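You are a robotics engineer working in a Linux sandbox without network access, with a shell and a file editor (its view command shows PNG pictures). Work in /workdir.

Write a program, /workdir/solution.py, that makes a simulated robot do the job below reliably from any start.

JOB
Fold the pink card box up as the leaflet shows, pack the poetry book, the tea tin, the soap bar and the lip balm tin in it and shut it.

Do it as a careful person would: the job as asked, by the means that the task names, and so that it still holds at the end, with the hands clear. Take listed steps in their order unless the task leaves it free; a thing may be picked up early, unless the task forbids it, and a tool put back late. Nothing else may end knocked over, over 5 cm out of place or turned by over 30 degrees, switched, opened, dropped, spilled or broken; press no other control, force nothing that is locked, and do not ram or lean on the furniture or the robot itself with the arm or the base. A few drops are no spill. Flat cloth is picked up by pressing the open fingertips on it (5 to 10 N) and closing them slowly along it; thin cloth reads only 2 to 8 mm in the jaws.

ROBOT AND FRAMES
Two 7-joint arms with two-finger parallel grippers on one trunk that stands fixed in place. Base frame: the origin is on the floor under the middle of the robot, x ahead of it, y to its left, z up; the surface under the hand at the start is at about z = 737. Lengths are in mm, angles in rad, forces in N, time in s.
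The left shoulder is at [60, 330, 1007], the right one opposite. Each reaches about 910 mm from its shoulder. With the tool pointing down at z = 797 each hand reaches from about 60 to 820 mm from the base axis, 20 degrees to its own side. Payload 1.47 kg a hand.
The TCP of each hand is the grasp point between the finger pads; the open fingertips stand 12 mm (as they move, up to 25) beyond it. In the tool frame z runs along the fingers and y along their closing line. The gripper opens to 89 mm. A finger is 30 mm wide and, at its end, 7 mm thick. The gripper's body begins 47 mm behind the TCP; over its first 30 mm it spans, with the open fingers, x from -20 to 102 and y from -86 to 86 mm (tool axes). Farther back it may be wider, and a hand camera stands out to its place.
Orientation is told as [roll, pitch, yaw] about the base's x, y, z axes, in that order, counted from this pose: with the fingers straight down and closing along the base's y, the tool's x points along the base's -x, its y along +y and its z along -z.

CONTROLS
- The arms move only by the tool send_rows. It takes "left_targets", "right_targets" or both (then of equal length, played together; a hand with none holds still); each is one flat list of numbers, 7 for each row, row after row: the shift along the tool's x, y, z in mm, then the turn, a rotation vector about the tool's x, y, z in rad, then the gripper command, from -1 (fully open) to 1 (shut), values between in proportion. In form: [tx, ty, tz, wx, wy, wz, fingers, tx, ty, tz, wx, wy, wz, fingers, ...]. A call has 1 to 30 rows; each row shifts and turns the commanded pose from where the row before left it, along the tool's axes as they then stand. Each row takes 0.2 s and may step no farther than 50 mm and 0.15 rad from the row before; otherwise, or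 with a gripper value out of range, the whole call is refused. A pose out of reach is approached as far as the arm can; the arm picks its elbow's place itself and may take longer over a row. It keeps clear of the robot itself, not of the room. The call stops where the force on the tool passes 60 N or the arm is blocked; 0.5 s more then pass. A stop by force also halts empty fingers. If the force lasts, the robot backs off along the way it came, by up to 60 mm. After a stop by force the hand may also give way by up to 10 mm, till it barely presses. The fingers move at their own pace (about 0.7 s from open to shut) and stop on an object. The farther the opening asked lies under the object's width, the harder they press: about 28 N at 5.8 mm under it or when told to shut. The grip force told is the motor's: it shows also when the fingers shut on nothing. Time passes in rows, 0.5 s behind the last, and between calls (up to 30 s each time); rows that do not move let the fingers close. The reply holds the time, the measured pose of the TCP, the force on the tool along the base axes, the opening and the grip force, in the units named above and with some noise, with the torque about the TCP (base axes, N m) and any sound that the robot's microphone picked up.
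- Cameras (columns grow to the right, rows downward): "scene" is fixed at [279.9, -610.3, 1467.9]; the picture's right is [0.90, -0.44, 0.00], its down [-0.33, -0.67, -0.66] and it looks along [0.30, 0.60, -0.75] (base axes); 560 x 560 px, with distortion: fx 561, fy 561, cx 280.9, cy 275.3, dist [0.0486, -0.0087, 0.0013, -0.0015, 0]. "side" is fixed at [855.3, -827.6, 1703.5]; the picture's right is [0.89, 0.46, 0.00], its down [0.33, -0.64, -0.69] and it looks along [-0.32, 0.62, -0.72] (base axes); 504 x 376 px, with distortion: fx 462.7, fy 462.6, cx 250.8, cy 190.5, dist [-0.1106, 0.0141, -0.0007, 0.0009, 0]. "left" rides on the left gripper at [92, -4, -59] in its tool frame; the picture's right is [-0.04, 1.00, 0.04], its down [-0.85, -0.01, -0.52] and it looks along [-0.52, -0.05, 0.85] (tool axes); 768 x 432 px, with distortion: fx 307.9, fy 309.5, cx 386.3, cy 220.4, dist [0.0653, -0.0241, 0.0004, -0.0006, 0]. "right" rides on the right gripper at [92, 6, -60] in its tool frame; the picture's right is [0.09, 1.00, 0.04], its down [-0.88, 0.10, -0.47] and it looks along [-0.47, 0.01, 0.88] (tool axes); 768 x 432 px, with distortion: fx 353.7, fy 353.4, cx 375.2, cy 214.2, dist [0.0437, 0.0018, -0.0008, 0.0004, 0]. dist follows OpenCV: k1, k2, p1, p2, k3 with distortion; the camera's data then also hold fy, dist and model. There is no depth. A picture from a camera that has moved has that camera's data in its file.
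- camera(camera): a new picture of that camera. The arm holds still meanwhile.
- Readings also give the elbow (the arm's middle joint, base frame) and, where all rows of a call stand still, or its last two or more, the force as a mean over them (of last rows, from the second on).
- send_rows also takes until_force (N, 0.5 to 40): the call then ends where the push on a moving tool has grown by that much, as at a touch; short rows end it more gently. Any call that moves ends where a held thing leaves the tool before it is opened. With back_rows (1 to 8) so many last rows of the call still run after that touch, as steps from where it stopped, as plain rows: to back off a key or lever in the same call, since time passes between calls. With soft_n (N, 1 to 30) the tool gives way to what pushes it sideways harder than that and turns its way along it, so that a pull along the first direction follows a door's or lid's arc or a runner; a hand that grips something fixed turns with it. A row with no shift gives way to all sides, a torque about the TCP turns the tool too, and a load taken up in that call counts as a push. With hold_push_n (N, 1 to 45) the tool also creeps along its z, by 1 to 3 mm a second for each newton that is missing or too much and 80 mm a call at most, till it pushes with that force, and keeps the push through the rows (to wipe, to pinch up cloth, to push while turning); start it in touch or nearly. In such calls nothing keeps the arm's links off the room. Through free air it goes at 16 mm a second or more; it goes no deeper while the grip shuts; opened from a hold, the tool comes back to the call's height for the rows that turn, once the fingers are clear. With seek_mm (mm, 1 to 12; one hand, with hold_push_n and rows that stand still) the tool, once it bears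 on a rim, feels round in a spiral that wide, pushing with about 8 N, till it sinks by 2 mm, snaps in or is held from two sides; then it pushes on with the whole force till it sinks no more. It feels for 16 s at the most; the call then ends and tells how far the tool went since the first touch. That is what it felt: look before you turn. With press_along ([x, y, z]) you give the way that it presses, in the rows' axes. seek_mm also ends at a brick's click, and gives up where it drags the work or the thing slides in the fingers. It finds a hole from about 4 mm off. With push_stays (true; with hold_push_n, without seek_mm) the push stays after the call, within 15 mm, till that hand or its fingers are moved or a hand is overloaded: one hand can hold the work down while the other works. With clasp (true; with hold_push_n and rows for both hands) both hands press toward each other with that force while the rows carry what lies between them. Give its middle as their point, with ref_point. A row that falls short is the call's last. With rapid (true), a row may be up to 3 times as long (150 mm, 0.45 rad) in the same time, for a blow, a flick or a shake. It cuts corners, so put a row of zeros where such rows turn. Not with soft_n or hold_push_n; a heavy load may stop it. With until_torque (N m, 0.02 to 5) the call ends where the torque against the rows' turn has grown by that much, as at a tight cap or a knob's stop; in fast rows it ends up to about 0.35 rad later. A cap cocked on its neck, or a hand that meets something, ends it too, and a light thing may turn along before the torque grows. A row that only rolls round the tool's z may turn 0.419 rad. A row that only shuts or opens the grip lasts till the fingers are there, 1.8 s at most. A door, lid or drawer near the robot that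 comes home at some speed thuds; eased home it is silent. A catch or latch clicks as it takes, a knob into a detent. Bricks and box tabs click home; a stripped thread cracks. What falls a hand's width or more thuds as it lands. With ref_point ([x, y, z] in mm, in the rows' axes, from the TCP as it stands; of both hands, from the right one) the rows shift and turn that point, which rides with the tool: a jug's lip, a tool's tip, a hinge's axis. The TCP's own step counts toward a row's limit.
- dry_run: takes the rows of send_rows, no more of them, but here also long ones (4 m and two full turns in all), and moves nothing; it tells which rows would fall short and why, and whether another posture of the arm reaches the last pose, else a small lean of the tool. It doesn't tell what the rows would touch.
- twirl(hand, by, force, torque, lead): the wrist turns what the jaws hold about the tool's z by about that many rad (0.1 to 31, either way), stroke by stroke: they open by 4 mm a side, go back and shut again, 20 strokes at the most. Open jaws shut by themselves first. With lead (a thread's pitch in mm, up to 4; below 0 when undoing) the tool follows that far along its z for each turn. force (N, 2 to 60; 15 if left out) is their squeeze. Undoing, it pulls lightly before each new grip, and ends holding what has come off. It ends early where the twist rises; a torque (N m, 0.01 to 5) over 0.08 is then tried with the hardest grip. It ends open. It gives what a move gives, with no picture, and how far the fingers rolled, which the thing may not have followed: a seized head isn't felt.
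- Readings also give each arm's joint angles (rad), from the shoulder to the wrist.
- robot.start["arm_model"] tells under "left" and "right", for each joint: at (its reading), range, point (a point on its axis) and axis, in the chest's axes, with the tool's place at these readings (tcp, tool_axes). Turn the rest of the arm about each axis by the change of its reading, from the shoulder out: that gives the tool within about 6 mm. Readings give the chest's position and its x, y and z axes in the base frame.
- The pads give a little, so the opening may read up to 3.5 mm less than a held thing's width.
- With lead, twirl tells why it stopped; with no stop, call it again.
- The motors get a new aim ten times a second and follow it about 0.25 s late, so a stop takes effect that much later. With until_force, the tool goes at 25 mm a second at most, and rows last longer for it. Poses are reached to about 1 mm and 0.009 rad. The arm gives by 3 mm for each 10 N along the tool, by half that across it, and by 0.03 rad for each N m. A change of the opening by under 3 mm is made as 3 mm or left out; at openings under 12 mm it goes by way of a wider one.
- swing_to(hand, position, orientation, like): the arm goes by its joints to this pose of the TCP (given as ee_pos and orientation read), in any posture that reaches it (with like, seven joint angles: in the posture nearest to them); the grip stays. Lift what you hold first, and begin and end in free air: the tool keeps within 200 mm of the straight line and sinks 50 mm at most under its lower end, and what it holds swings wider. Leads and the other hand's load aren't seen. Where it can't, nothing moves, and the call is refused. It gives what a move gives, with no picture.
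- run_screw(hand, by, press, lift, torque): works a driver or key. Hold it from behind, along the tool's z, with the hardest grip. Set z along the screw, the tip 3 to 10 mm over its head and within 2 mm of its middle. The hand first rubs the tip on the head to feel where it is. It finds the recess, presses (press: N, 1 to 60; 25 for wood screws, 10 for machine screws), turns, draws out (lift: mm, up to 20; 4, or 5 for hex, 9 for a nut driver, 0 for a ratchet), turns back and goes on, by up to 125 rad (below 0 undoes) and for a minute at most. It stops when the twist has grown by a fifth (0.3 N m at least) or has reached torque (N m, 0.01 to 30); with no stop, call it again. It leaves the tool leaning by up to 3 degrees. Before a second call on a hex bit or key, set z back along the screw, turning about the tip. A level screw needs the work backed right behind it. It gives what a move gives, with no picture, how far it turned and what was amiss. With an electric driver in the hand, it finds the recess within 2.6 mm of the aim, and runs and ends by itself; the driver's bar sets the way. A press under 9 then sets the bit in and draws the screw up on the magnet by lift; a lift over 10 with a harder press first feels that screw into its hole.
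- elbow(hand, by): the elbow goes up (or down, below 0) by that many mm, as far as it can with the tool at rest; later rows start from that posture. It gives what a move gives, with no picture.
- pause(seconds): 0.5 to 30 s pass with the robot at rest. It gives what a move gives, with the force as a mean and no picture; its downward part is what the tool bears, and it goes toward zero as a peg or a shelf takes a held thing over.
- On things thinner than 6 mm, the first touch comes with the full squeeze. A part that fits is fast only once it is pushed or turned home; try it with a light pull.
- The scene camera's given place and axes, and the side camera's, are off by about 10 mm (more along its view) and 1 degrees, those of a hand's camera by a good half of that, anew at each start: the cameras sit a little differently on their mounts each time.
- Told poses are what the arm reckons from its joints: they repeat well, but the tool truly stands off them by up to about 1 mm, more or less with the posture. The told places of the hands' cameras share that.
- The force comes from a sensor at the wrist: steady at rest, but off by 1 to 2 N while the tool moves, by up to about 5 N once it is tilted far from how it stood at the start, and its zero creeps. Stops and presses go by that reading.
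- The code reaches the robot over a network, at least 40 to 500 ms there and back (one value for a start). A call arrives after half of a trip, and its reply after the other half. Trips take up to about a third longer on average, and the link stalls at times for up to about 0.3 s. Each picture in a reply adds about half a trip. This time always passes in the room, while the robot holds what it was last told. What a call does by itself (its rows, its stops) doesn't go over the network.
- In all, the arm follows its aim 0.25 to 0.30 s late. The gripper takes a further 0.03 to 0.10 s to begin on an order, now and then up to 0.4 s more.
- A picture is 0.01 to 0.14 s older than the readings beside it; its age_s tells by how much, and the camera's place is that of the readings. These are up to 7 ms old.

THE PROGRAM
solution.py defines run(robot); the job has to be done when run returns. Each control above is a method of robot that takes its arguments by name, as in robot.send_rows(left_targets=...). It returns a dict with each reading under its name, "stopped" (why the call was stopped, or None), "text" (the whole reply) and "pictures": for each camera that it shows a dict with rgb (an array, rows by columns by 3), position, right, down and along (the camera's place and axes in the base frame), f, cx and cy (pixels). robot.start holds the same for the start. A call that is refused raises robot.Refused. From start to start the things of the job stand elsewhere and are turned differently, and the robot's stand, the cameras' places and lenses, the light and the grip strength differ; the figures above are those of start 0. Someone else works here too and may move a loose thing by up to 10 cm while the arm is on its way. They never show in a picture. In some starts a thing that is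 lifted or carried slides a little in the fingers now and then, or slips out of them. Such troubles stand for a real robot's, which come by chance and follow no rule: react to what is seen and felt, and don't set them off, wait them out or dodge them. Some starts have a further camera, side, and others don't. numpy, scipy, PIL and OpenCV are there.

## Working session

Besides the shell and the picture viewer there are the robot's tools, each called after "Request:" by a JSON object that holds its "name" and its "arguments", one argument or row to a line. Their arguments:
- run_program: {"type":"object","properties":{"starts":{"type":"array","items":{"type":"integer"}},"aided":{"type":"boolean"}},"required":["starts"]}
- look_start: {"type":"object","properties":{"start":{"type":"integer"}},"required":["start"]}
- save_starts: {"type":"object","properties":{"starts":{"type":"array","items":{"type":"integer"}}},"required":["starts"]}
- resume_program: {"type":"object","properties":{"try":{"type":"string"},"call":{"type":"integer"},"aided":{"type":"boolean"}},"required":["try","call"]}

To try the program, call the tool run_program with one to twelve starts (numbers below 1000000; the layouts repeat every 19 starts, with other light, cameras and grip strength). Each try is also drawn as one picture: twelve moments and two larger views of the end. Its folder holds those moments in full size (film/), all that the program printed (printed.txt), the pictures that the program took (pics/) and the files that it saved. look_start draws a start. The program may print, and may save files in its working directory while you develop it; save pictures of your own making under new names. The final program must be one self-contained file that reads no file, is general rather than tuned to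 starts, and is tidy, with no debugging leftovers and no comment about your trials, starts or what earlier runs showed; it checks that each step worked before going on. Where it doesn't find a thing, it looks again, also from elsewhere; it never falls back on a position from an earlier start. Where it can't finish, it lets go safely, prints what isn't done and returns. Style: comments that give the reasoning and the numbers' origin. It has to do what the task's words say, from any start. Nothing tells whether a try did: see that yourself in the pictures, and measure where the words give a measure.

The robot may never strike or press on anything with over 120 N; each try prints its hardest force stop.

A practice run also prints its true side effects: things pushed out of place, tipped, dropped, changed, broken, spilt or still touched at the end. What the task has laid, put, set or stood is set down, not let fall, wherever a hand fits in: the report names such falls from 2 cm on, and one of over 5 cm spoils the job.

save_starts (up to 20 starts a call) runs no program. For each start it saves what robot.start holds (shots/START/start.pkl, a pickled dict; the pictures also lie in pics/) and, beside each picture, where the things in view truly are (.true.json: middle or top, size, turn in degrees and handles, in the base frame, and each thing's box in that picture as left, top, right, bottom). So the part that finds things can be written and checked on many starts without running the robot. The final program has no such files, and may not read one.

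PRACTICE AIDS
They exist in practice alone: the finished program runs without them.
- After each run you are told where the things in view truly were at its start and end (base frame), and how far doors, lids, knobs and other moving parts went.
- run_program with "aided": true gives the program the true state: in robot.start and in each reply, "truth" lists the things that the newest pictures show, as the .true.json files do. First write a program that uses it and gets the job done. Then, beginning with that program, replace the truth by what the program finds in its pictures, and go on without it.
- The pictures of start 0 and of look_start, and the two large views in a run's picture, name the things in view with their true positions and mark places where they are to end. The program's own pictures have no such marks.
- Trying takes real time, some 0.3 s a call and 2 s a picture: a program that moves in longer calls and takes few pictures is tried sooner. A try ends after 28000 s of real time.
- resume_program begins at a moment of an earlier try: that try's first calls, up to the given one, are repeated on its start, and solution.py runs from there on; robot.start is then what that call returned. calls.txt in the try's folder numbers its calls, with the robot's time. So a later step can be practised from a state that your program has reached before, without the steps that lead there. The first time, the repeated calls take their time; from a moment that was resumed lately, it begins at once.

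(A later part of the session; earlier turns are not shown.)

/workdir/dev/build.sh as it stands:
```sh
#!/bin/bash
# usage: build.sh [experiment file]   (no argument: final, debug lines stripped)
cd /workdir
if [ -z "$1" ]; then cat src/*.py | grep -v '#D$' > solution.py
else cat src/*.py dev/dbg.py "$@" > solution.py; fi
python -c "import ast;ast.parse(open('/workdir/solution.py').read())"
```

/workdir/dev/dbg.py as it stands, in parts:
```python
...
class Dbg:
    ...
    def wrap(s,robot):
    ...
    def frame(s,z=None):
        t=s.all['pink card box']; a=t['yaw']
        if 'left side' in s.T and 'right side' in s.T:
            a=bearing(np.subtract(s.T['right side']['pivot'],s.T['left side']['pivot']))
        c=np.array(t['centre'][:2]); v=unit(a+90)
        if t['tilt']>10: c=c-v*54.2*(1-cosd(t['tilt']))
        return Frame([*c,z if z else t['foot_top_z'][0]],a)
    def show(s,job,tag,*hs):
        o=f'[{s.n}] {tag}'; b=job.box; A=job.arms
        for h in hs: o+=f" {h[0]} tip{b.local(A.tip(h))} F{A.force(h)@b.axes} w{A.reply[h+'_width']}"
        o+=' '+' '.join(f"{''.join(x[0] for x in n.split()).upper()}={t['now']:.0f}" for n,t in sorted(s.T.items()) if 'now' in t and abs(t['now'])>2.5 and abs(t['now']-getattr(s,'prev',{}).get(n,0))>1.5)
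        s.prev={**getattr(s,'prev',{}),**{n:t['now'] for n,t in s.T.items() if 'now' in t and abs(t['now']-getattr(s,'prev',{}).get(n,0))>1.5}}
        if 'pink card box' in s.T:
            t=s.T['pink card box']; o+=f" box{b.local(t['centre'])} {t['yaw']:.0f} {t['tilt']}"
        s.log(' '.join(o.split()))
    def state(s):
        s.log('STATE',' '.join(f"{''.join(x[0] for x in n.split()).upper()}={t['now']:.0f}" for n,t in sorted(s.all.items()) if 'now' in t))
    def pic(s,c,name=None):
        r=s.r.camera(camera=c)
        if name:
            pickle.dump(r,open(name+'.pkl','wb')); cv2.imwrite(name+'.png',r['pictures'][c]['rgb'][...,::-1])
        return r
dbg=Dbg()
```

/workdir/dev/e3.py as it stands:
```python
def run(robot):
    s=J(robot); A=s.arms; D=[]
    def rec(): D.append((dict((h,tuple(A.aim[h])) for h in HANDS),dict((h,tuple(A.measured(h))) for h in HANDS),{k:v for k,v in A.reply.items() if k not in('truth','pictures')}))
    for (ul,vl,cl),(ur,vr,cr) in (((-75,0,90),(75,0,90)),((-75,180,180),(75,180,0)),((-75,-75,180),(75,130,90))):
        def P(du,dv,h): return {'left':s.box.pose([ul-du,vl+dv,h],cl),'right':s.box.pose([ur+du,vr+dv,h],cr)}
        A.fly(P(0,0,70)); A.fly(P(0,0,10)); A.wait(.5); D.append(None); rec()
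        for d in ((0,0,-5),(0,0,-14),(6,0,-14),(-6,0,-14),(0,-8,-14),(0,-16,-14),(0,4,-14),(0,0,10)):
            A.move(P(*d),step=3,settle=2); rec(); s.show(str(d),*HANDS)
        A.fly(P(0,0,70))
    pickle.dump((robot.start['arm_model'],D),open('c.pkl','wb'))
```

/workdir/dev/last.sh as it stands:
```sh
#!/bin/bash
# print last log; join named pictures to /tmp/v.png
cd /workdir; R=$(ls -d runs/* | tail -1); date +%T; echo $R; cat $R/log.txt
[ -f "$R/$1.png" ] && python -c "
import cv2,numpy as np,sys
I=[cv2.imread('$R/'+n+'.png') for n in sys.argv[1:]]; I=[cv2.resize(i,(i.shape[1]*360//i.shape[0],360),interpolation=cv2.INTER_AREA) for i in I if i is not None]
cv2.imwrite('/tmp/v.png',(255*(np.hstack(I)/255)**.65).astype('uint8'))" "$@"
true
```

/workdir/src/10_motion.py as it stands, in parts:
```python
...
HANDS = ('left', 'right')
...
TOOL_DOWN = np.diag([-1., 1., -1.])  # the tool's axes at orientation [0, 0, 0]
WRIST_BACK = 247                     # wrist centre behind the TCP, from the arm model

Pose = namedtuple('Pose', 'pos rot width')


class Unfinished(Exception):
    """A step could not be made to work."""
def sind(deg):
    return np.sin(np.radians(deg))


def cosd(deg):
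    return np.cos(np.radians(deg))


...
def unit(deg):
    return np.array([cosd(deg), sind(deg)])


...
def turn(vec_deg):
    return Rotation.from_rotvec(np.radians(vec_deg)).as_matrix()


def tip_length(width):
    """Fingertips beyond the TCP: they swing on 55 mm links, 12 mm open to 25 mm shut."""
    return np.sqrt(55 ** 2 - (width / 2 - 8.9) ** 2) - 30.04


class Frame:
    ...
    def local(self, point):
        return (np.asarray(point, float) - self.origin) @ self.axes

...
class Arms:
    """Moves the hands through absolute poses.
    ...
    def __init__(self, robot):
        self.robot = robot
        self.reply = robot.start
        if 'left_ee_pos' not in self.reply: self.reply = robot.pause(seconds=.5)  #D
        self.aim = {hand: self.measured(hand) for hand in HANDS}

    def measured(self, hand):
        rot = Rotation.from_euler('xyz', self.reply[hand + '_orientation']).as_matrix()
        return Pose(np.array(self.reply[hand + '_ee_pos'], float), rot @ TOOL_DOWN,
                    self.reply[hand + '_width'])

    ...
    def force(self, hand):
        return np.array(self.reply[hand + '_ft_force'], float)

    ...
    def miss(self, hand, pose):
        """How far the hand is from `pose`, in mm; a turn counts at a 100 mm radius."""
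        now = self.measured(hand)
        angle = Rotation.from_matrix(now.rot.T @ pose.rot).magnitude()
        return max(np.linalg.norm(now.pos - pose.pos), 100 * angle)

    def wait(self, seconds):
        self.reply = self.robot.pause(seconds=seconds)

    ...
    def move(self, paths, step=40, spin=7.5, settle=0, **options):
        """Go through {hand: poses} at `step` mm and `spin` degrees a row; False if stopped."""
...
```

```bash
cd /workdir
python - <<'E'
s=open('src/10_motion.py').read()
s=s.replace('''WRIST_BACK = 247                     # wrist centre behind the TCP, from the arm model
''','''WRIST_BACK = 247                     # wrist centre behind the TCP, from the arm model
# The arm is a spring. Besides the give that is told for the tool, each joint gives
# (rad for each N m, fitted to the gap between commanded and measured poses under load).
JOINT_GIVE = np.array([.6, 1, 1.4, 1.25, 2.2, 1.5, 0]) * 1e-3
''')
s=s.replace('''        self.reply = robot.start
''','''        self.reply = robot.start
        self.model = robot.start.get('arm_model')
        self.model = self.model or dbg.model  #D
''')
s=s.replace('''    def wait(self, seconds):''','''    def _jacobian(self, hand):
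        """Shift (m) and turn of the TCP for a turn of each joint, as the arm stands."""
        model = self.model[hand]
        tcp = self.measured(hand).pos - self.reply['chest position']
        angles = np.subtract(self.reply[hand + '_joint angles'], model['at'])
        rot, shift, columns = np.eye(3), np.zeros(3), []
        for axis, point, angle in zip(model['axis'], model['point'], angles):
            axis, point = rot @ axis, rot @ point + shift
            columns.append([*np.cross(axis, tcp - point) / 1000, *axis])
            spin = turn(axis * np.degrees(angle))
            rot, shift = spin @ rot, spin @ (shift - point) + point
        return np.transpose(columns)

    def braced(self, hand, pose, force):
        """The pose to command so that the hand stands at `pose` with `force` on its tips."""
        along = pose.rot[:, 2]
        torque = np.cross(along * tip_length(pose.width), force) / 1000
        jacobian = self._jacobian(hand)
        give = jacobian @ (JOINT_GIVE * (jacobian.T @ [*force, *torque]))
        shift = 1000 * give[:3] + .18 * force + .08 * along * (along @ force)
        twist = give[3:] + .03 * torque
        return Pose(pose.pos - shift, turn(-np.degrees(twist)) @ pose.rot, pose.width)

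    def wait(self, seconds):''')
open('src/10_motion.py','w').write(s)
import pickle
m=pickle.load(open('shots/14/start.pkl','rb'))['arm_model']
s=open('dev/dbg.py').read()
s+=f"dbg.model={m!r}\n"
open('dev/dbg.py','w').write(s)
E
cat > src/40_fold.py <<'E'

# ----------------------------------------------------------------------------
# Folding
# ----------------------------------------------------------------------------

# The box's frame: u to its right, v toward the lid, h up, from the floor's middle on
# the table. Creases lie in the middle of the card's thickness.
CARD = 3
SIDE_U, WALL_V, EAR_V, WALL = 106.5, 54.2, 51, 43
WING_U, WING_V, WING = 103.5, 158.5, 29.5
FLAP_V, FLAP = 195.4, 35
PAD_OPENING = 32  # a finger is stiffest against a push on its pad when nearly shut
SIGN = {'left': -1, 'right': 1}  # the side of the box, along u, that a hand works on
OTHER = {'left': 'right', 'right': 'left'}
OUTWARD = {'left': 180, 'right': 0}


class Folder:
    """Folds the blank: one hand pins it to the table, the other one bends a panel."""

    def __init__(self, arms, box):
        self.arms, self.box = arms, box
        self.pins = {}

    def work(self, hand, poses, loads=None, **options):
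        """Move a hand through poses, braced for the loads (u, v, h) that it is to bear.

        A pinning hand is braced for the same loads the other way, as the table is
        too slippery to take them.
        """
        arms = self.arms
        poses = [poses] if isinstance(poses, Pose) else poses
        loads = np.broadcast_to(0 if loads is None else loads, (len(poses), 3)) @ self.box.axes.T
        paths = {pinner: [arms.braced(pinner, pose, np.array([*-load[:2], press])) for load in loads]
                 for pinner, (pose, press) in self.pins.items()}
        paths[hand] = [arms.braced(hand, pose, load) for pose, load in zip(poses, loads)]
        for _ in range(4):
            if arms.move(paths, **options):
                return
            # Card springing off a finger is taken for a dropped thing: go on from there.
            if 'held thing' not in str(arms.reply['stopped']):
                break
            done = np.argmin([arms.miss(hand, pose) for pose in paths[hand]])
            paths = {name: path[done:] for name, path in paths.items()}
        dbg.show(self, 'STOP', *HANDS)  #D
        raise Unfinished(f"the {hand} hand was stopped: {arms.reply['stopped'] or 'out of reach'}")

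    def fly(self, goals):
        if not self.arms.fly(goals):
            raise Unfinished('a hand does not reach its place')

    def press(self, hand, uv, heading, lean, force, top=CARD):
        """Come down with the shut fingers on a surface at height `top`, slowly."""
        rot = self.box.pose([0, 0, 0], heading, lean).rot
        low = top + 15 * abs(rot[2, 0]) + 7 * abs(rot[2, 1])  # a corner of the tips leads
        near, touch = (self.box.pose([*uv, low + h], heading, lean) for h in (6, 0))
        self.work(hand, near, step=20)
        self.work(hand, [touch, touch], [[0, 0, 0], [0, 0, force]], step=3, settle=1)
        dbg.show(self, 'press', hand)  #D
        if self.arms.force(hand)[2] < force / 2:
            raise Unfinished('the card is not where the hand presses')
        return touch

    def pin(self, hand, uv, heading=90, lean=(0, 0), meanwhile=None, force=30):
        above = self.box.pose([*uv, 80], heading, lean)
        self.fly({hand: above, **({OTHER[hand]: meanwhile} if meanwhile else {})})
        self.pins[hand] = self.press(hand, uv, heading, lean, force), force

    def withdraw(self, *hands, height=90):
        """Take the load off pinning hands, then lift the hands straight up."""
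        for hand in hands:
            if hand in self.pins:
                self.work(hand, self.pins.pop(hand)[0], step=6)
        goals = {}
        for hand in hands:
            rise = max(height - self.box.local(self.arms.tip(hand))[2], 0)
            goals[hand] = self.arms.aim[hand]._replace(pos=self.arms.aim[hand].pos + [0, 0, rise])
        self.fly(goals)

    def pad(self, crease, out, heading):
        """Poses for a finger's pad that faces a crease from the direction `out`."""
        def pose(reach, h, lean=8):
            tip = [*(crease + reach * unit(out)), h]
            return self.box.pose(tip, heading, lean * unit(out), PAD_OPENING, unit(out))
        return pose

    def prise(self, hand, pad, out, length, stiff, angle=50):
        """Bend up a panel that lies flat, so that a finger gets under it afterwards.

        No finger fits under flat card. So the pad's lower edge pushes on the card's
        edge, toward the crease, and takes it up by friction. `stiff` is the force
        that bends the panel; with a friction of about 0.8, 7 N more is ample.
        """
        arms = self.arms
        way = np.array([*unit(out), 0])
        up = np.array([0, 0, 1])
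        for push in stiff + np.array([7, 10, 13]):
            self.fly({hand: pad(length + 7, 12)})
            unloaded = arms.force(hand)
            self.work(hand, [pad(length + 7, 1), pad(length, 1), pad(length, 1)],
                      [3 * up, 3 * up + 2 * way, 3 * up + push * way], step=3)
            dbg.show(self, 'in', hand)  #D
            arc = np.linspace(5, angle, 6)
            radial = np.outer(cosd(arc), way) + np.outer(sind(arc), up)
            rising = np.outer(-sind(arc), way) + np.outer(cosd(arc), up)
            self.work(hand, [pad(length * cosd(a), 1 + length * sind(a)) for a in arc],
                      push * radial - stiff * np.minimum(arc / 16, 1)[:, None] * rising,
                      step=4, settle=1)
            dbg.show(self, 'lifted', hand)  #D
            held = (arms.force(hand) - unloaded) @ self.box.axes @ radial[-1] > push / 3
            self.work(hand, pad(length + 4, length * sind(angle), 15), step=8)
            dbg.show(self, 'released')  #D
            if held:
                return
        raise Unfinished('a panel does not come up from the table')

    def overfold(self, hand, crease, out, heading, length, stiff, angle):
        """Push a raised panel over to `angle` and keep it there till the crease has set."""
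        pad = self.pad(crease, out, heading)

        def at(a):
            # The pad bears on the panel's edge with 9 mm to spare, later on its face.
            lean = np.interp(a, [90, 140], [15, 0])
            radial = np.array([cosd(a), sind(a)])
            edge = length * radial + CARD / 2 * np.array([sind(a), 1 - cosd(a)])
            reach, h = edge - 9 * (unit(90 - lean) if a < 90 - lean else radial)
            return pad(reach, max(h, 3), lean)

        arc = np.linspace(15, angle, 12)
        loads = [stiff * np.array([*(sind(a) * unit(out)), min(-cosd(a), 1) * (a > 90)]) for a in arc]
        self.work(hand, [pad(length + 4, .7 * length, 15), pad(length + 4, 10, 15)], step=12)
        self.work(hand, pad(length + 4, 3, 15), step=4)
        self.work(hand, [at(a) for a in arc], loads, step=6)
        self.arms.wait(6)
        dbg.show(self, 'over', hand)  #D
        self.work(hand, [at(a) for a in (140, 110, 80)] + [pad(20, 70, 15)], step=12)
        dbg.show(self, 'rest')  #D

    def side(self, hand):
        """Card springs back by 40 % of its bend, so a side goes far over to stay upright."""
        k, out = SIGN[hand], OUTWARD[hand]
        crease = np.array([k * SIDE_U, 0])
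        pad = self.pad(crease, out, 90)
        self.pin(OTHER[hand], (-55 * k, 0), lean=(-12 * k, 0), meanwhile=pad(WALL + 7, 80))
        self.prise(hand, pad, out, WALL, 2.7)
        self.overfold(hand, crease, out, 90, WALL, 2.7, 158)

    def ears(self, hand):
        """Sweep both ears of a side inward with the shut fingers, and as far over.

        The fingers push low down, where they do not lever the side outward again.
        """
        k, heading = SIGN[hand], OUTWARD[hand]
        for end, length in (-1, 54), (1, 48.6):
            def at(a, h=7):
                # The fingers, 30 by 26 mm, just touch the ear near its tip.
                clear = 15 * abs(cosd(a)) + 13 * abs(sind(a)) + CARD / 2
                u, v = (length - 8) * unit(90 + a) + clear * unit(a)
                return self.box.pose([k * (SIDE_U + u), end * (EAR_V + v), h], heading, (-3 * k, 0))

            # Folding the side over has bent its ears outward by up to 45 degrees.
            self.fly({hand: at(-58, 70)})
            self.work(hand, at(-58, 14), step=20)
            self.work(hand, [at(a) for a in np.linspace(-55, 158, 15)], step=8)
            self.arms.wait(3)
            dbg.show(self, 'ear', hand)  #D
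            self.work(hand, [at(a) for a in (135, 110, 90, 72)] + [at(72, 70)], step=14)
            dbg.show(self, 'rest')  #D

    def front_wall(self, hand):
        """Raise the front wall, with the inner wall still standing on top of it."""
        k, heading = SIGN[hand], OUTWARD[hand]
        # Friction first kinks the strip at its double crease, 47 mm from the edge;
        # the push is nearly in line with the pin, so the blank does not turn.
        self.prise(hand, self.pad(np.array([-20 * k, -99]), 270, heading), 270, 47, 4.5)
        pad = self.pad(np.array([18 * k, -WALL_V]), 270, heading)
        self.work(hand, [pad(100, 25), pad(100, 10)], step=12)
        self.work(hand, pad(100, 3), step=4)
        self.work(hand, [pad(*p) for p in ((84, 3), (80, 13), (76, 25), (69, 38), (58, 52))], step=5)
        dbg.show(self, 'second', hand)  #D
        self.work(hand, [pad(*p, 10) for p in ((38, 65), (15, 74), (-8, 76), (-19, 75))], step=8)
        self.arms.wait(2)
        dbg.show(self, 'step4', hand)  #D
        self.work(hand, [pad(10, 74, 10), pad(40, 66, 15), pad(60, 66, 15), pad(60, 100, 15)], step=15)
        dbg.show(self, 'rest')  #D

    def roll(self, hand):
        """Roll the inner wall over the ears and keep it down by pinning the floor before it."""
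        k, heading = SIGN[hand], OUTWARD[hand]

        def at(wall, bend, press=5, beyond=0):
            """The fingers on the inner wall, `bend` degrees on from a front wall at `wall`."""
            slope = wall + bend - 90
            lean = np.interp(slope, [-40, 0, 110, 170], [-30, -15, -15, 5])
            along, normal = unit(90 - slope), unit(180 - slope)
            corners = np.array([(7, 0), (-7, 0), (-13, 7), (13, 7)]) @ turn([0, 0, lean])[:2, :2]
            point = (np.array([-WALL_V, CARD / 2]) + WALL * unit(180 - wall)
                     + 7 * unit(180 - wall - min(.7 * bend, 90))
                     + (np.interp(slope, [0, 45, 90, 180], [24, 31, 33, 36]) + beyond) * along
                     + (CARD / 2 + max(-corners @ normal)) * normal)
            give = press * normal * ([1.3, .5] if press > 0 else 1)
            return self.box.pose([22 * k, *(point - give)], heading, (0, lean))

        self.fly({hand: at(50, 22, -20, 45)})
        self.work(hand, at(50, 22, -20))
        for way in ([(50, 22, 0), (62, 26, 1), (76, 32, 2)], [(84, 40, 3), (85, 50), (85, 65)], [(85, 80), (85, 95)],
                    [(86, 110)], [(87, 125)], [(88, 140)], [(89, 155), (90, 166)]):
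            self.work(hand, [at(*p) for p in way], step=6)
            dbg.show(self, f'roll{way[-1]}', hand)  #D
        self.pins[hand] = self.press(hand, (22 * k, -23), heading, (8 * k, 0), 20), 20

    def latch(self, hand):
        """Pinch the double wall flat, which runs the tabs into their slots, and press them home."""
        k, heading = SIGN[hand], OUTWARD[hand]

        def at(width, h, outside=-57):
            return self.box.pose([60 * k, outside + max(width, 10) / 2, h], heading, (14 * k, 0), width)

        self.fly({hand: at(50, 75, -66)})
        self.work(hand, at(50, 15, -66), step=12)
        self.work(hand, [at(50, 9, -66)] + [at(width, 9) for width in (36, 28, 22, 16, 10, 0)], step=3, settle=3)
        dbg.show(self, 'pinch', hand)  #D
        self.work(hand, at(26, 9, -64), settle=3)
        self.work(hand, at(26, 62, -64), step=14)
        self.work(hand, at(0, 62, -56), settle=3)
        self.press(hand, (60 * k, -50), heading, (14 * k, 0), 28, WALL + CARD)
E
cat > dev/e4.py <<'E'
def start(robot,z=None):
    robot=dbg.wrap(robot); arms=Arms(robot); dbg.pic('scene'); return Folder(arms,dbg.frame(z))
def refr(f): f.box=dbg.frame(f.box.origin[2])
E
cat > dev/e2.py <<'E'
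def run(robot):
    f=start(robot)
    try:
        f.side('right'); f.withdraw(*HANDS); f.side('left'); f.ears('left'); f.withdraw(*HANDS); dbg.show(f,'x'); refr(f)
        f.pin('left',(-42,12),90,(-18,15)); f.ears('right'); f.withdraw('right'); f.fly({'right':f.box.pose([0,-140,80],0,(0,-8),32)})
        f.front_wall('right'); f.roll('right'); f.withdraw('left'); f.latch('left'); f.withdraw('left'); f.withdraw('right'); dbg.show(f,'done')
    finally: dbg.state()
E
dev/build.sh dev/e4.py dev/e2.py
```

```text
(no output)
```

Request:
{"name": "run_program", "arguments": {
  "starts": [14],
  "aided": true
}}

```text
start 14: the program ran to its end; ended at 230 s after 98 calls; force stops 0; side effects: none; picture: runs/031_start14/film.png
truly, at the start (base frame, mm): pink card box middle [434.0, 17.0, 733.0], turned -95.0 degrees; poetry book middle [488.0, -271.0, 740.0], turned -93.0 degrees; pink card box inside top [435.0, 17.0, 735.0], turned -95.0 degrees; tea tin middle [659.0, 208.0, 740.0], turned 95.0 degrees; soap bar middle [429.0, 266.0, 740.0], turned -145.0 degrees; lip balm tin middle [322.0, -209.0, 740.0], turned -20.0 degrees; pink card box right back ear middle [497.0, -117.0, 733.0], turned to 0.0 degrees (shut 90.0, open 0.0); pink card box right lid wing middle [571.0, -113.0, 733.0], turned to 0.0 degrees (shut 90.0, open 0.0); small bulb middle [466.0, -440.0, 756.0], turned -142.0 degrees; pink card box right side middle [422.0, -110.0, 733.0], turned to 0.0 degrees (shut 90.0, open 0.0); pink card box left side middle [445.0, 145.0, 733.0], turned to 0.0 degrees (shut 90.0, open 0.0); pink card box left back ear middle [520.0, 138.0, 733.0], turned to 0.0 degrees (shut 90.0, open 0.0); pink card box left front ear middle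 [368.0, 152.0, 733.0], turned to -0.0 degrees (shut 90.0, open 0.0); battery middle [493.0, -475.0, 749.0], turned -142.0 degrees; pink card box right front ear middle [345.0, -103.0, 733.0], turned to -0.0 degrees (shut 90.0, open 0.0); pink card box left lid wing middle [592.0, 121.0, 733.0], turned to 0.0 degrees (shut 90.0, open 0.0)
truly, at the end (base frame, mm): pink card box middle [430.0, 18.0, 733.0], turned -94.0 degrees; poetry book middle [488.0, -271.0, 740.0], turned -93.0 degrees; pink card box inside top [432.0, 18.0, 735.0], turned -94.0 degrees; tea tin middle [659.0, 208.0, 740.0], turned 95.0 degrees; soap bar middle [429.0, 266.0, 740.0], turned -145.0 degrees; lip balm tin middle [322.0, -209.0, 740.0], turned -20.0 degrees; pink card box left front ear middle [385.0, 101.0, 754.0], turned to 89.6 degrees (shut 90.0, open 0.0); pink card box wall top middle [379.0, 22.0, 776.0], turned to 91.2 degrees (shut 90.0, open 0.0); pink card box inner wall middle [383.0, 21.0, 755.0], turned to 87.8 degrees (shut 90.0, open 0.0); pink card box left side middle [437.0, 125.0, 755.0], turned to 90.6 degrees (shut 90.0, open 0.0); pink card box front wall middle [376.0, 22.0, 755.0], turned to 89.3 degrees (shut 90.0, open 0.0); pink card box right front ear middle [374.0, -57.0, 754.0], turned to 89.6 degrees (shut 90.0, open 0.0); pink card box right side middle [424.0, -88.0, 755.0], turned to 90.6 degrees (shut 90.0, open 0.0); pink card box right back ear middle [477.0, -67.0, 754.0], turned to 86.5 degrees (shut 90.0, open 0.0); pink card box left back ear middle [487.0, 97.0, 754.0], turned to 87.1 degrees (shut 90.0, open 0.0); pink card box back wall middle [506.0, 14.0, 733.0], turned to 0.0 degrees (shut 90.0, open 0.0)
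truly, parts that move: pink card box right back ear turns from 90 (shut) to 0 (open) degrees: 0 at the start, -45.9 to 152 on the way, 86.5 at the end; pink card box right lid wing turns from 90 (shut) to 0 (open) degrees: 0 at the start, 0 to 0 on the way, 0 at the end; pink card box right side turns from 90 (shut) to 0 (open) degrees: 0 at the start, 0 to 150.9 on the way, 90.6 at the end; pink card box left side turns from 90 (shut) to 0 (open) degrees: 0 at the start, 0 to 151.4 on the way, 90.6 at the end; pink card box left back ear turns from 90 (shut) to 0 (open) degrees: 0 at the start, -47.8 to 152.8 on the way, 87.1 at the end; pink card box left front ear turns from 90 (shut) to 0 (open) degrees: -0 at the start, -47.8 to 154 on the way, 89.6 at the end; pink card box right front ear turns from 90 (shut) to 0 (open) degrees: -0 at the start, -46 to 152.8 on the way, 89.6 at the end; pink card box left lid wing turns from 90 (shut) to 0 (open) degrees: 0 at the start, 0 to 0 on the way, 0 at the end
```

```bash
cd /workdir && dev/last.sh
```

```text
21:32:54
runs/031_start14
[4] press l tip[-55.1 -1.2 2.6] F[ 1. -0.6 25.4] w0.0 box[0. 0. 1.] -95 0
[6] in r tip[128.8 -0.3 5.6] F[ 2.2 -0. 4.3] w32.4 box[0. 0. 1.] -95 0
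[7] lifted r tip[112.9 -1.3 35.3] F[0.5 0. 0.3] w31.9 box[ 3.1 -0.7 1. ] -95 0
[8] released box[ 2.1 -0.8 1. ] -95 0
[10] in r tip[133.4 -0.3 2.9] F[12.1 0.3 0.3] w34.0 box[ 1.1 -0.9 1. ] -95 0
[11] lifted r tip[117.6 0.3 35.3] F[10.1 -0.1 7.2] w33.6 RS=50 box[ 1.1 -0.9 1. ] -95 0
[12] released RS=22 box[ 1.1 -0.9 1. ] -95 0
[16] over r tip[58.7 0.5 19.1] F[ 3.6 -1.7 7.8] w32.9 RBE=-46 RFE=-46 RS=151 box[0. 0. 1.] -95 0
[17] rest RBE=-22 RFE=-22 RS=88 box[0. 0. 1.] -95 0
[22] press r tip[55.3 -0.7 2. ] F[ 0.2 -0.9 26.2] w0.0 box[ 1.1 -0.9 1. ] -95 0
[24] in l tip[-131.6 -1.2 3.1] F[-7.4 -0.6 1.4] w33.1 box[ 1.1 -0.9 1. ] -95 0
[25] lifted l tip[-116.4 -1.2 35.8] F[-5.8 0.1 2.2] w32.9 LS=50 box[ 1.1 -0.9 1. ] -95 0
[26] released LS=21 box[ 0.1 -1. 1. ] -95 0
[30] over l tip[-58.3 -0.4 19.1] F[-2.3 -1.7 8.3] w32.4 LBE=-48 LFE=-48 LS=151 box[ 0.1 -1. 1. ] -95 0
[31] rest LBE=-23 LFE=-23 LS=88 box[ 0.1 -1. 1. ] -95 0
[35] ear l tip[-70.2 -16.4 8.4] F[ 0.5 -0.2 0.2] w0.0 LFE=154 LS=86 box[ 0.1 -1. 1. ] -95 0
[36] rest LFE=88 box[ 0.1 -1. 1. ] -95 0
[40] ear l tip[-72.4 20.6 9.2] F[0.5 0. 0.4] w0.0 LBE=153 box[ 0.1 -1. 1. ] -95 0
[41] rest LBE=87 box[0. 0. 1.] -95 0
[43] x box[ 0.1 -1. 1. ] -95 0
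  fly miss {'left': np.float64(2.1)}
[48] press l tip[-42.7 11.4 6.1] F[ 0.8 -0.7 25.2] w0.0 box[0. 0. 1.] -95 0
[52] ear r tip[ 69.5 -15.6 7.7] F[-0.5 -0. -0.7] w0.0 RFE=153 box[0. 0. 1.] -95 0
[53] rest RFE=87 RS=86 box[0. 0. 1.] -95 0
[57] ear r tip[72.1 21.2 8.5] F[-0.8 -0.1 -0.3] w0.0 RBE=152 box[0. 0. 1.] -95 0
[58] rest RBE=86 box[0. 0. 1.] -95 0
  fly miss {'right': np.float64(2.1)}
[64] in r tip[ -20. -127.7 2.8] F[ 0.7 -9.9 4.6] w33.6 box[0. 0. 1.] -95 0
[65] lifted r tip[ -19.7 -112.5 37.4] F[ -0.1 -11.1 3.9] w34.0 IW=15 WT=32 box[0. 0. 1.] -95 0
[66] released WT=11 box[-0.9 -1.1 1. ] -95 0
[69] second r tip[ 18.6 -97.3 52.6] F[ 2. -5.4 0.8] w32.9 FW=20 IW=12 WT=32 box[-1.3 2.9 1. ] -94 0
[71] step4 r tip[ 16.7 -17.9 78.6] F[-0.9 -1.5 1.7] w31.9 FW=86 IW=8 RFE=89 WT=30 box[-1.3 2.9 1. ] -94 0
[72] rest FW=46 RFE=87 WT=16 box[-1.3 2.9 1. ] -94 0
[75] roll(76, 32, 2) r tip[ 21.2 -60.2 77.5] F[-0.1 -1.9 -1.4] w0.0 FW=81 WT=20 box[-1.3 2.9 1. ] -94 0
[76] roll(85, 65) r tip[ 21.2 -24. 66. ] F[ 0.9 -4.3 1.5] w0.0 FW=91 IW=11 LFE=100 RFE=101 WT=44 box[-1.3 2.9 1. ] -94 0
[77] roll(85, 95) r tip[ 21.2 -17.2 51.1] F[ 1.1 -4. 6.9] w0.0 IW=14 WT=69 box[-1.3 2.9 1. ] -94 0
[78] roll(86, 110) r tip[ 21. -16.3 44.7] F[ 3.1 -5.5 12.3] w0.0 IW=22 WT=73 box[-1.3 2.9 1. ] -94 0
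[79] roll(87, 125) r tip[ 20.5 -17.4 32.9] F[-0.3 -0.6 5.6] w0.0 IW=20 LFE=94 LS=91 RFE=94 RS=91 WT=98 box[-1.3 2.9 1. ] -94 0
[80] roll(88, 140) r tip[ 20.4 -17.7 28.3] F[ 1.9 1.9 11.8] w0.0 IW=28 box[-1.3 2.9 1. ] -94 0
[81] roll(90, 166) r tip[ 19.8 -25.1 17.8] F[-0.7 5.4 7.5] w0.0 IW=56 box[-1. -0.1 1. ] -95 0
[83] press r tip[ 21.6 -18.6 4.2] F[-1. 1.8 18.3] w0.0 FW=89 IW=57 LFE=90 RFE=90 box[-1. -0.1 1. ] -95 0
[88] pinch l tip[-59.9 -53. 10. ] F[-0.2 0.4 2.6] w9.6 IW=108 WT=72 box[-0.8 -2.1 1. ] -94 0
  [90] TEXT heard: click, click
[93] press l tip[-60.3 -50.7 48.1] F[ 1. 2. 24.2] w0.0 IW=88 WT=91 box[-0.8 -2.1 1. ] -94 0
  fly miss {'right': np.float64(2.8)}
[98] done box[-0.7 -3.1 1. ] -94 0
STATE BW=0 FW=89 IW=88 LBE=87 LFE=90 LLW=0 LS=91 L=-0 RBE=86 RFE=90 RLW=0 RS=91 WT=91
```

```bash
cd /workdir
python - <<'E'
s=open('src/40_fold.py').read()
s=s.replace('''[pad(length + 7, 1), pad(length, 1), pad(length, 1)],
                      [3 * up, 3 * up + 2 * way, 3 * up + push * way], step=3)''','''[pad(length + 7, 0), pad(length, 0), pad(length, 0)],
                      [4 * up, 4 * up + 2 * way, 4 * up + push * way], step=3)''')
s+='''
    def on_side(self, hand, tilt, width, off=0):
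        """The pose for gripping a side wall with the tray tipped up about its back crease."""
        front, up = np.array([40, 22.5]) + off * unit(54)
        v, h = front * unit(180 - tilt) + up * unit(90 - tilt)
        return self.box.pose([SIGN[hand] * SIDE_U, WALL_V + v, CARD / 2 + h], 90, (0, tilt - 36), width)

    def back_wall(self, hand):
        """Fold the back crease by tipping the tray up while the lid stays on the table.

        The crease springs back to about 45 degrees, where the box rests on its lid.
        That leaves the lid's wings and flap flat, to be folded like the sides.
        """
        k = SIGN[hand]
        self.pin(OTHER[hand], (-42 * k, 145), 90 + 25 * k, (-18 * k, 0), self.on_side(hand, 0, 30, 75))
        self.work(hand, self.on_side(hand, 0, 30), step=14)
        self.work(hand, self.on_side(hand, 0, 0), settle=3)
        dbg.show(self, 'grip', hand)  #D
        for arc in ((10, 20), (30, 40), (50, 60), (70, 80), (90, 94)):
            self.work(hand, [self.on_side(hand, a, 0) for a in arc],
                      [[0, *7 * unit(210 - a)] for a in arc], step=5, spin=4, settle=1)
            dbg.show(self, f'a{arc} T{np.array(self.arms.reply[hand+"_wrist_torque"])@self.box.axes}', hand)  #D
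        self.arms.wait(6)
        self.work(hand, [self.on_side(hand, a, 0) for a in (80, 65, 50)], step=5, spin=4)
        self.work(hand, self.on_side(hand, 50, 30), settle=3)
        self.work(hand, self.on_side(hand, 50, 30, 85), step=20)
        dbg.show(self, 'rest')  #D

    def wing(self, hand):
        out = OUTWARD[hand]
        crease = np.array([SIGN[hand] * WING_U, WING_V])
        pad = self.pad(crease, out, 90)
        self.fly({hand: pad(WING + 7, 120)})
        self.prise(hand, pad, out, WING, 3)
        self.overfold(hand, crease, out, 90, WING, 3.5, 165)

    def flap(self, hand):
        k, heading = SIGN[hand], OUTWARD[hand]
        pad = self.pad(np.array([10 * k, FLAP_V]), 90, heading)
        self.fly({hand: pad(FLAP + 7, 70)})
        self.prise(hand, pad, 90, FLAP, 5.5)
        self.overfold(hand, np.array([55 * k, FLAP_V]), 90, heading, FLAP, 7, 178)

    def tray_down(self, hand):
        """Tip the box from its lid back onto its floor."""
        self.fly({hand: self.on_side(hand, 45, 36, 85)})
        self.work(hand, self.on_side(hand, 45, 36), step=16)
        self.work(hand, self.on_side(hand, 45, 0), settle=3)
        self.work(hand, [self.on_side(hand, a, 0) for a in (30, 15, 0)], step=5, spin=4, settle=1)
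        dbg.show(self, 'down', hand)  #D
        self.work(hand, self.on_side(hand, 0, 30), settle=3)
        self.work(hand, self.on_side(hand, 0, 30, 85), step=20)
        dbg.show(self, 'rest')  #D
'''
open('src/40_fold.py','w').write(s)
E
cat > dev/e2.py <<'E'
def run(robot):
    f=start(robot,731.6)
    try:
        f.back_wall('left'); f.wing('left'); f.withdraw(*HANDS,height=130)
        f.pin('left',(-42,145),115,(-18,0),f.box.pose([125,158,130],90,(8,0),32)); f.wing('right'); f.flap('right'); f.withdraw(*HANDS,height=130)
        f.fly({'left':f.box.pose([-220,0,200])}); f.tray_down('right'); dbg.pic('scene','s'); dbg.pic('side','h'); dbg.pic('right','w')
    finally: dbg.state()
E
dev/build.sh dev/e4.py dev/e2.py
```

```text
(no output)
```

Request:
{"name": "resume_program", "arguments": {
  "try": "runs/031_start14",
  "call": 98,
  "aided": true
}}

```text
start 14: the program crashed; ended at 252 s after 11 calls; force stops 0; side effects: reader box roll is still touched; reader box lid is still touched; reader box left side is still touched; picture: runs/032_start14/film.png
truly, at the start (base frame, mm): pink card box middle [434.0, 17.0, 733.0], turned -95.0 degrees; poetry book middle [488.0, -271.0, 740.0], turned -93.0 degrees; pink card box inside top [435.0, 17.0, 735.0], turned -95.0 degrees; tea tin middle [659.0, 208.0, 740.0], turned 95.0 degrees; soap bar middle [429.0, 266.0, 740.0], turned -145.0 degrees; lip balm tin middle [322.0, -209.0, 740.0], turned -20.0 degrees; pink card box right back ear middle [497.0, -117.0, 733.0], turned to 0.0 degrees (shut 90.0, open 0.0); pink card box right lid wing middle [571.0, -113.0, 733.0], turned to 0.0 degrees (shut 90.0, open 0.0); small bulb middle [466.0, -440.0, 756.0], turned -142.0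 degrees; pink card box right side middle [422.0, -110.0, 733.0], turned to 0.0 degrees (shut 90.0, open 0.0); pink card box left side middle [445.0, 145.0, 733.0], turned to 0.0 degrees (shut 90.0, open 0.0); pink card box left back ear middle [520.0, 138.0, 733.0], turned to 0.0 degrees (shut 90.0, open 0.0); pink card box left front ear middle [368.0, 152.0, 733.0], turned to -0.0 degrees (shut 90.0, open 0.0); battery middle [493.0, -475.0, 749.0], turned -142.0 degrees; pink card box right front ear middle [345.0, -103.0, 733.0], turned to -0.0 degrees (shut 90.0, open 0.0); pink card box left lid wing middle [592.0, 121.0, 733.0], turned to 0.0 degrees (shut 90.0, open 0.0)
truly, at the end (base frame, mm): pink card box middle [480.0, 15.0, 787.0], turned -94.0 degrees; poetry book middle [488.0, -271.0, 740.0], turned -93.0 degrees; pink card box inside top [482.0, 15.0, 785.0], turned -94.0 degrees; tea tin middle [659.0, 208.0, 740.0], turned 95.0 degrees; soap bar middle [429.0, 266.0, 740.0], turned -145.0 degrees; lip balm tin middle [322.0, -209.0, 740.0], turned -20.0 degrees; pink card box left side middle [509.0, 120.0, 789.0], turned to 90.0 degrees (shut 90.0, open 0.0); pink card box lid middle [576.0, 9.0, 733.0], turned to -0.0 degrees (shut 90.0, open 0.0); pink card box left front ear middle [503.0, 93.0, 839.0], turned to 89.5 degrees (shut 90.0, open 0.0); pink card box left back ear middle [511.0, 95.0, 738.0], turned to 89.2 degrees (shut 90.0, open 0.0); pink card box right lid wing middle [571.0, -108.0, 733.0], turned to 0.1 degrees (shut 90.0, open 0.0); pink card box right back ear middle [500.0, -68.0, 738.0], turned to 89.3 degrees (shut 90.0, open 0.0); pink card box left lid wing middle [587.0, 126.0, 733.0], turned to 0.1 degrees (shut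 90.0, open 0.0); pink card box lid flap middle [642.0, 4.0, 733.0], turned to 0.1 degrees (shut 90.0, open 0.0); pink card box back wall middle [506.0, 14.0, 733.0], turned to 85.4 degrees (shut 90.0, open 0.0); pink card box right side middle [495.0, -92.0, 789.0], turned to 90.6 degrees (shut 90.0, open 0.0)
truly, parts that move: pink card box right back ear turns from 90 (shut) to 0 (open) degrees: 0 at the start, -45.9 to 152 on the way, 89.3 at the end; pink card box right lid wing turns from 90 (shut) to 0 (open) degrees: 0 at the start, 0 to 0.1 on the way, 0.1 at the end; pink card box right side turns from 90 (shut) to 0 (open) degrees: 0 at the start, 0 to 150.9 on the way, 90.6 at the end; pink card box left side turns from 90 (shut) to 0 (open) degrees: 0 at the start, 0 to 151.4 on the way, 90 at the end; pink card box left back ear turns from 90 (shut) to 0 (open) degrees: 0 at the start, -47.8 to 152.8 on the way, 89.2 at the end; pink card box left front ear turns from 90 (shut) to 0 (open) degrees: -0 at the start, -47.8 to 154 on the way, 89.5 at the end; pink card box right front ear turns from 90 (shut) to 0 (open) degrees: -0 at the start, -46 to 152.8 on the way, 89.6 at the end; pink card box left lid wing turns from 90 (shut) to 0 (open) degrees: 0 at the start, 0 to 0.1 on the way, 0.1 at the end
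Traceback (most recent call last):
  File "solution.py", line 555, in run
    f.back_wall('left'); f.wing('left'); f.withdraw(*HANDS,height=130)
    ~~~~~~~~~~~^^^^^^^^
  File "solution.py", line 471, in back_wall
    self.work(hand, [self.on_side(hand, a, 0) for a in arc],
    ~~~~~~~~~^^^^^^^^^^^^^^^^^^^^^^^^^^^^^^^^^^^^^^^^^^^^^^^
  File "solution.py", line 271, in work
    raise Unfinished(f"the {hand} hand was stopped: {arms.reply['stopped'] or 'out of reach'}")
<run_path>.Unfinished: the left hand was stopped: out of reach
```

```bash
cd /workdir && dev/last.sh s h w
```

```text
21:40:14
runs/032_start14
[4] press r tip[ 41.7 143.3 4.5] F[-1.6 0.1 24.6] w0.0 IW=88 LBE=87 LFE=90 LS=91 RBE=86 WT=91 box[0. 0. 1.4] -94 0
[6] grip l tip[-106.6 13.6 24.9] F[-1.5 -1.4 3.2] w3.1 box[0. 0. 1.4] -94 0
[7] a(10, 20) T[-0.3 0.1 -0.1] l tip[-106.6 23.9 38.1] F[ -0.7 -10. 4. ] w3.1 BW=19 box[-0.2 3. 20.4] -94 20
[8] a(30, 40) T[-0.2 0.1 -0. ] l tip[-107. 38.1 46. ] F[-1.8 -6. 4. ] w2.9 BW=40 box[-0.8 13. 36.4] -94 40
[9] a(50, 60) T[-0.3 -0. 0. ] l tip[-107. 54.7 49.3] F[-3.1 -6. 6. ] w2.9 BW=60 box[-0.6 27. 48.4] -94 60
[10] a(70, 80) T[-0.2 -0. 0.1] l tip[-106.9 70.5 46.6] F[-3.9 -3.4 7.6] w2.9 BW=80 LBE=89 RBE=89 RS=91 box[-0.7 45. 54.4] -94 80
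  [11] TEXT left hand out of reach, approached as far as the arm can: row 3 (row 3: the arm is stretched; short by 4.0 mm and 0.052 rad)
[11] STOP l tip[-106.7 74.9 44.8] F[ -5.3 -11.1 12.4] w3.1 r tip[ 42.2 143.5 4.7] F[-1.7 5.7 25.4] w0.0 BW=85 box[-0.1 50.1 55.4] -94 85
STATE BW=85 FW=89 IW=88 LBE=89 LFE=90 LLW=0 LS=90 L=-0 LF=0 RBE=89 RFE=90 RLW=0 RS=91 WT=91
```

```bash
cd /workdir && python - <<'E'
s=open('src/40_fold.py').read()
s=s.replace("self.pin(OTHER[hand], (-42 * k, 145), 90 + 25 * k, (-18 * k, 0), self.on_side(hand, 0, 30, 75))","self.pin(OTHER[hand], (-50 * k, WING_V), 90, (-12 * k, 9), self.on_side(hand, 0, 30, 75))")
s=s.replace("np.array([40, 22.5]) + off * unit(54)","np.array([38, 22.5]) + off * unit(48)").replace("90, (0, tilt - 36), width)","90, (0, min(tilt, 88) - 42), width)").replace("(90, 94)):","(87, 92)):")
open('src/40_fold.py','w').write(s)
E
dev/build.sh dev/e4.py dev/e2.py
```

```text
(no output)
```

Request:
{"name": "resume_program", "arguments": {
  "try": "runs/031_start14",
  "call": 98,
  "aided": true
}}

```text
start 14: the program crashed; ended at 340 s after 47 calls; force stops 0; side effects: reader box lid is still touched; picture: runs/033_start14/film.png
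truly, at the start (base frame, mm): pink card box middle [434.0, 17.0, 733.0], turned -95.0 degrees; poetry book middle [488.0, -271.0, 740.0], turned -93.0 degrees; pink card box inside top [435.0, 17.0, 735.0], turned -95.0 degrees; tea tin middle [659.0, 208.0, 740.0], turned 95.0 degrees; soap bar middle [429.0, 266.0, 740.0], turned -145.0 degrees; lip balm tin middle [322.0, -209.0, 740.0], turned -20.0 degrees; pink card box right back ear middle [497.0, -117.0, 733.0], turned to 0.0 degrees (shut 90.0, open 0.0); pink card box right lid wing middle [571.0, -113.0, 733.0], turned to 0.0 degrees (shut 90.0, open 0.0); small bulb middle [466.0, -440.0, 756.0], turned -142.0 degrees; pink card box right side middle [422.0, -110.0, 733.0], turned to 0.0 degrees (shut 90.0, open 0.0); pink card box left side middle [445.0, 145.0, 733.0], turned to 0.0 degrees (shut 90.0, open 0.0); pink card box left back ear middle [520.0, 138.0, 733.0], turned to 0.0 degrees (shut 90.0, open 0.0); pink card box left front ear middle [368.0, 152.0, 733.0], turned to -0.0 degrees (shut 90.0, open 0.0); battery middle [493.0, -475.0, 749.0], turned -142.0 degrees; pink card box right front ear middle [345.0, -103.0, 733.0], turned to -0.0 degrees (shut 90.0, open 0.0); pink card box left lid wing middle [592.0, 121.0, 733.0], turned to 0.0 degrees (shut 90.0, open 0.0)
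truly, at the end (base frame, mm): pink card box middle [447.0, 18.0, 772.0], turned -94.0 degrees; poetry book middle [488.0, -271.0, 740.0], turned -93.0 degrees; pink card box inside top [450.0, 18.0, 772.0], turned -94.0 degrees; tea tin middle [659.0, 208.0, 740.0], turned 95.0 degrees; soap bar middle [429.0, 266.0, 740.0], turned -145.0 degrees; lip balm tin middle [322.0, -209.0, 740.0], turned -20.0 degrees; pink card box lid flap middle [641.0, 4.0, 739.0], turned to 20.3 degrees (shut 90.0, open 0.0); pink card box left lid wing middle [586.0, 109.0, 748.0], turned to 95.3 degrees (shut 90.0, open 0.0); pink card box lid middle [576.0, 9.0, 733.0], turned to 0.0 degrees (shut 90.0, open 0.0); pink card box left back ear middle [504.0, 96.0, 749.0], turned to 86.5 degrees (shut 90.0, open 0.0); pink card box back wall middle [506.0, 14.0, 733.0], turned to 46.5 degrees (shut 90.0, open 0.0); pink card box right lid wing middle [572.0, -92.0, 748.0], turned to 93.3 degrees (shut 90.0, open 0.0); pink card box left side middle [470.0, 123.0, 787.0], turned to 89.7 degrees (shut 90.0, open 0.0); pink card box right back ear middle [493.0, -68.0, 749.0], turned to 86.9 degrees (shut 90.0, open 0.0); pink card box wall top middle [443.0, 18.0, 839.0], turned to 91.2 degrees (shut 90.0, open 0.0); pink card box left front ear middle [434.0, 98.0, 824.0], turned to 89.5 degrees (shut 90.0, open 0.0)
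truly, parts that move: pink card box right back ear turns from 90 (shut) to 0 (open) degrees: 0 at the start, 0 to 89.5 on the way, 86.9 at the end; pink card box right lid wing turns from 90 (shut) to 0 (open) degrees: 0 at the start, 0 to 158.6 on the way, 93.3 at the end; pink card box right side turns from 90 (shut) to 0 (open) degrees: 0 at the start, 0 to 90.6 on the way, 90.6 at the end; pink card box left side turns from 90 (shut) to 0 (open) degrees: 0 at the start, 0 to 90.6 on the way, 89.7 at the end; pink card box left back ear turns from 90 (shut) to 0 (open) degrees: 0 at the start, 0 to 89.5 on the way, 86.5 at the end; pink card box left front ear turns from 90 (shut) to 0 (open) degrees: -0 at the start, -0 to 89.6 on the way, 89.5 at the end; pink card box right front ear turns from 90 (shut) to 0 (open) degrees: -0 at the start, -0 to 89.6 on the way, 89.6 at the end; pink card box left lid wing turns from 90 (shut) to 0 (open) degrees: 0 at the start, 0 to 161.9 on the way, 95.3 at the end
Traceback (most recent call last):
  File "solution.py", line 556, in run
    f.pin('left',(-42,145),115,(-18,0),f.box.pose([125,158,130],90,(8,0),32)); f.wing('right'); f.flap('right'); f.withdraw(*HANDS,height=130)
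                                                                                                ~~~~~~^^^^^^^^^
  File "solution.py", line 492, in flap
    self.prise(hand, pad, 90, FLAP, 5.5)
    ~~~~~~~~~~^^^^^^^^^^^^^^^^^^^^^^^^^^
  File "solution.py", line 336, in prise
    self.work(hand, pad(length + 4, length * sind(angle), 15), step=8)
    ~~~~~~~~~^^^^^^^^^^^^^^^^^^^^^^^^^^^^^^^^^^^^^^^^^^^^^^^^^^^^^^^^^
  File "solution.py", line 271, in work
    raise Unfinished(f"the {hand} hand was stopped: {arms.reply['stopped'] or 'out of reach'}")
<run_path>.Unfinished: the right hand was stopped: out of reach
```

```bash
cd /workdir && dev/last.sh s h w
```

```text
21:43:28
runs/033_start14
[4] press r tip[ 50.1 157.4 4.6] F[-1.9 0.5 24.5] w0.0 FW=89 IW=88 LFE=90 LS=91 RBE=86 WT=91 box[0. 0. 1.4] -94 0
[6] grip l tip[-106.5 15.5 24.3] F[ 1.5 -1.4 0. ] w2.9 LBE=87 box[0. 0. 1.4] -94 0
[7] a(10, 20) T[-0.3 0.2 -0.2] l tip[-107. 26. 37.4] F[-1. -9.1 3.1] w3.1 BW=18 box[-0.2 4. 21.4] -94 20
[8] a(30, 40) T[-0.3 0.1 -0.1] l tip[-107. 39.6 45.4] F[-1.9 -8. 4. ] w3.1 BW=39 box[-0.8 13. 37.4] -94 40
[9] a(50, 60) T[-0.2 -0. -0. ] l tip[-107. 54.8 47.1] F[-1.6 -5.8 3.6] w2.9 BW=60 box[-0.6 27. 48.4] -94 60
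[10] a(70, 80) T[-0.2 -0.1 0.1] l tip[-107. 70.3 44.4] F[-2.1 -4.3 5.5] w2.9 BW=80 LBE=89 RBE=89 RS=91 box[-0.7 45. 54.4] -94 80
[11] a(87, 92) T[-0.5 -0.2 0.1] l tip[-107. 76.7 41.6] F[-3.2 -5.7 11.5] w2.9 BW=89 box[-0.2 53.1 55.4] -94 89
[15] rest BW=46 RBE=87 box[-1. 17. 40.4] -94 47
[18] in l tip[-119.1 157.9 3.5] F[-13.2 -3. 7.2] w34.0 LBE=86 box[-1. 17. 40.4] -94 47
[19] lifted l tip[-110.1 157.7 26.2] F[-12.9 -1.9 6.6] w34.0 LLW=41 box[-1. 17. 40.4] -94 47
[20] released LLW=16 box[-1. 17. 40.4] -94 47
[24] over l tip[-65.4 158.8 9.5] F[0.6 0.7 3.5] w31.6 LLW=162 box[-1. 17. 40.4] -94 47
[25] rest LLW=95 box[-1. 17. 40.4] -94 47
  fly miss {'right': np.float64(2.8)}
[32] press l tip[-41.3 145. 4.8] F[ 0.8 0.3 25.8] w0.0 box[-1. 17. 40.4] -94 47
[35] in r tip[120. 158.5 3.3] F[11.9 -2.5 5.4] w34.0 box[-1. 17. 40.4] -94 47
[36] lifted r tip[110.5 158.6 26. ] F[12.8 -2.7 5.9] w34.4 RLW=42 box[-1. 17. 40.4] -94 47
[37] released RLW=17 box[-1. 17. 40.4] -94 47
[41] over r tip[ 66.8 159.7 10.1] F[-0.6 1.5 2.6] w31.9 RLW=159 box[-1. 17. 40.4] -94 47
[42] rest RLW=93 box[-1. 17. 40.4] -94 47
[45] in r tip[ 10.8 213.4 3.2] F[1.4 7. 5.2] w33.1 box[-1. 17. 40.4] -94 47
[46] lifted r tip[ 10.7 201.1 29. ] F[-1.2 10.6 3.4] w34.0 LF=47 box[-1. 17. 40.4] -94 47
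  [47] TEXT right hand out of reach, approached as far as the arm can: row 4 (row 4: the arm is stretched; short by 6.0 mm and 0.017 rad)
[47] STOP l tip[-41.2 145.1 4.8] F[ 0.9 0.3 25.8] w0.0 r tip[ 10.9 213.5 29.1] F[-1. -0.8 -0.3] w31.9 LF=20 box[-1. 17. 40.4] -94 47
STATE BW=46 FW=89 IW=88 LBE=86 LFE=90 LLW=95 LS=90 L=0 LF=20 RBE=87 RFE=90 RLW=93 RS=91 WT=91
```

```bash
cd /workdir && python - <<'E'
s=open('src/40_fold.py').read()
s=s.replace("pad(length + 4, length * sind(angle), 15)","pad(length + 4, length * sind(angle))")
s=s.replace("np.interp(a, [90, 140], [15, 0])","np.interp(a, [15, 50, 90, 140], [8, 14, 14, 0])")
s=s.replace("[pad(length + 4, .7 * length, 15), pad(length + 4, 10, 15)]","[pad(length + 4, .7 * length), pad(length + 4, 10)]").replace("pad(length + 4, 3, 15)","pad(length + 4, 3)").replace("[pad(20, 70, 15)]","[pad(20, 70)]")
open('src/40_fold.py','w').write(s)
E
cat > dev/e2.py <<'E'
def run(robot):
    f=start(robot,731.6)
    try:
        f.pins['left']=(f.arms.measured('left'),0)
        f.overfold('right', np.array([55, FLAP_V]), 90, 0, FLAP, 7, 182); f.pins={}; f.withdraw(*HANDS,height=130)
        f.fly({'left':f.box.pose([-220,0,200])}); f.tray_down('right'); dbg.pic('scene','s'); dbg.pic('side','h'); dbg.pic('right','w')
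    finally: dbg.state()
E
dev/build.sh dev/e4.py dev/e2.py
```

```text
(no output)
```

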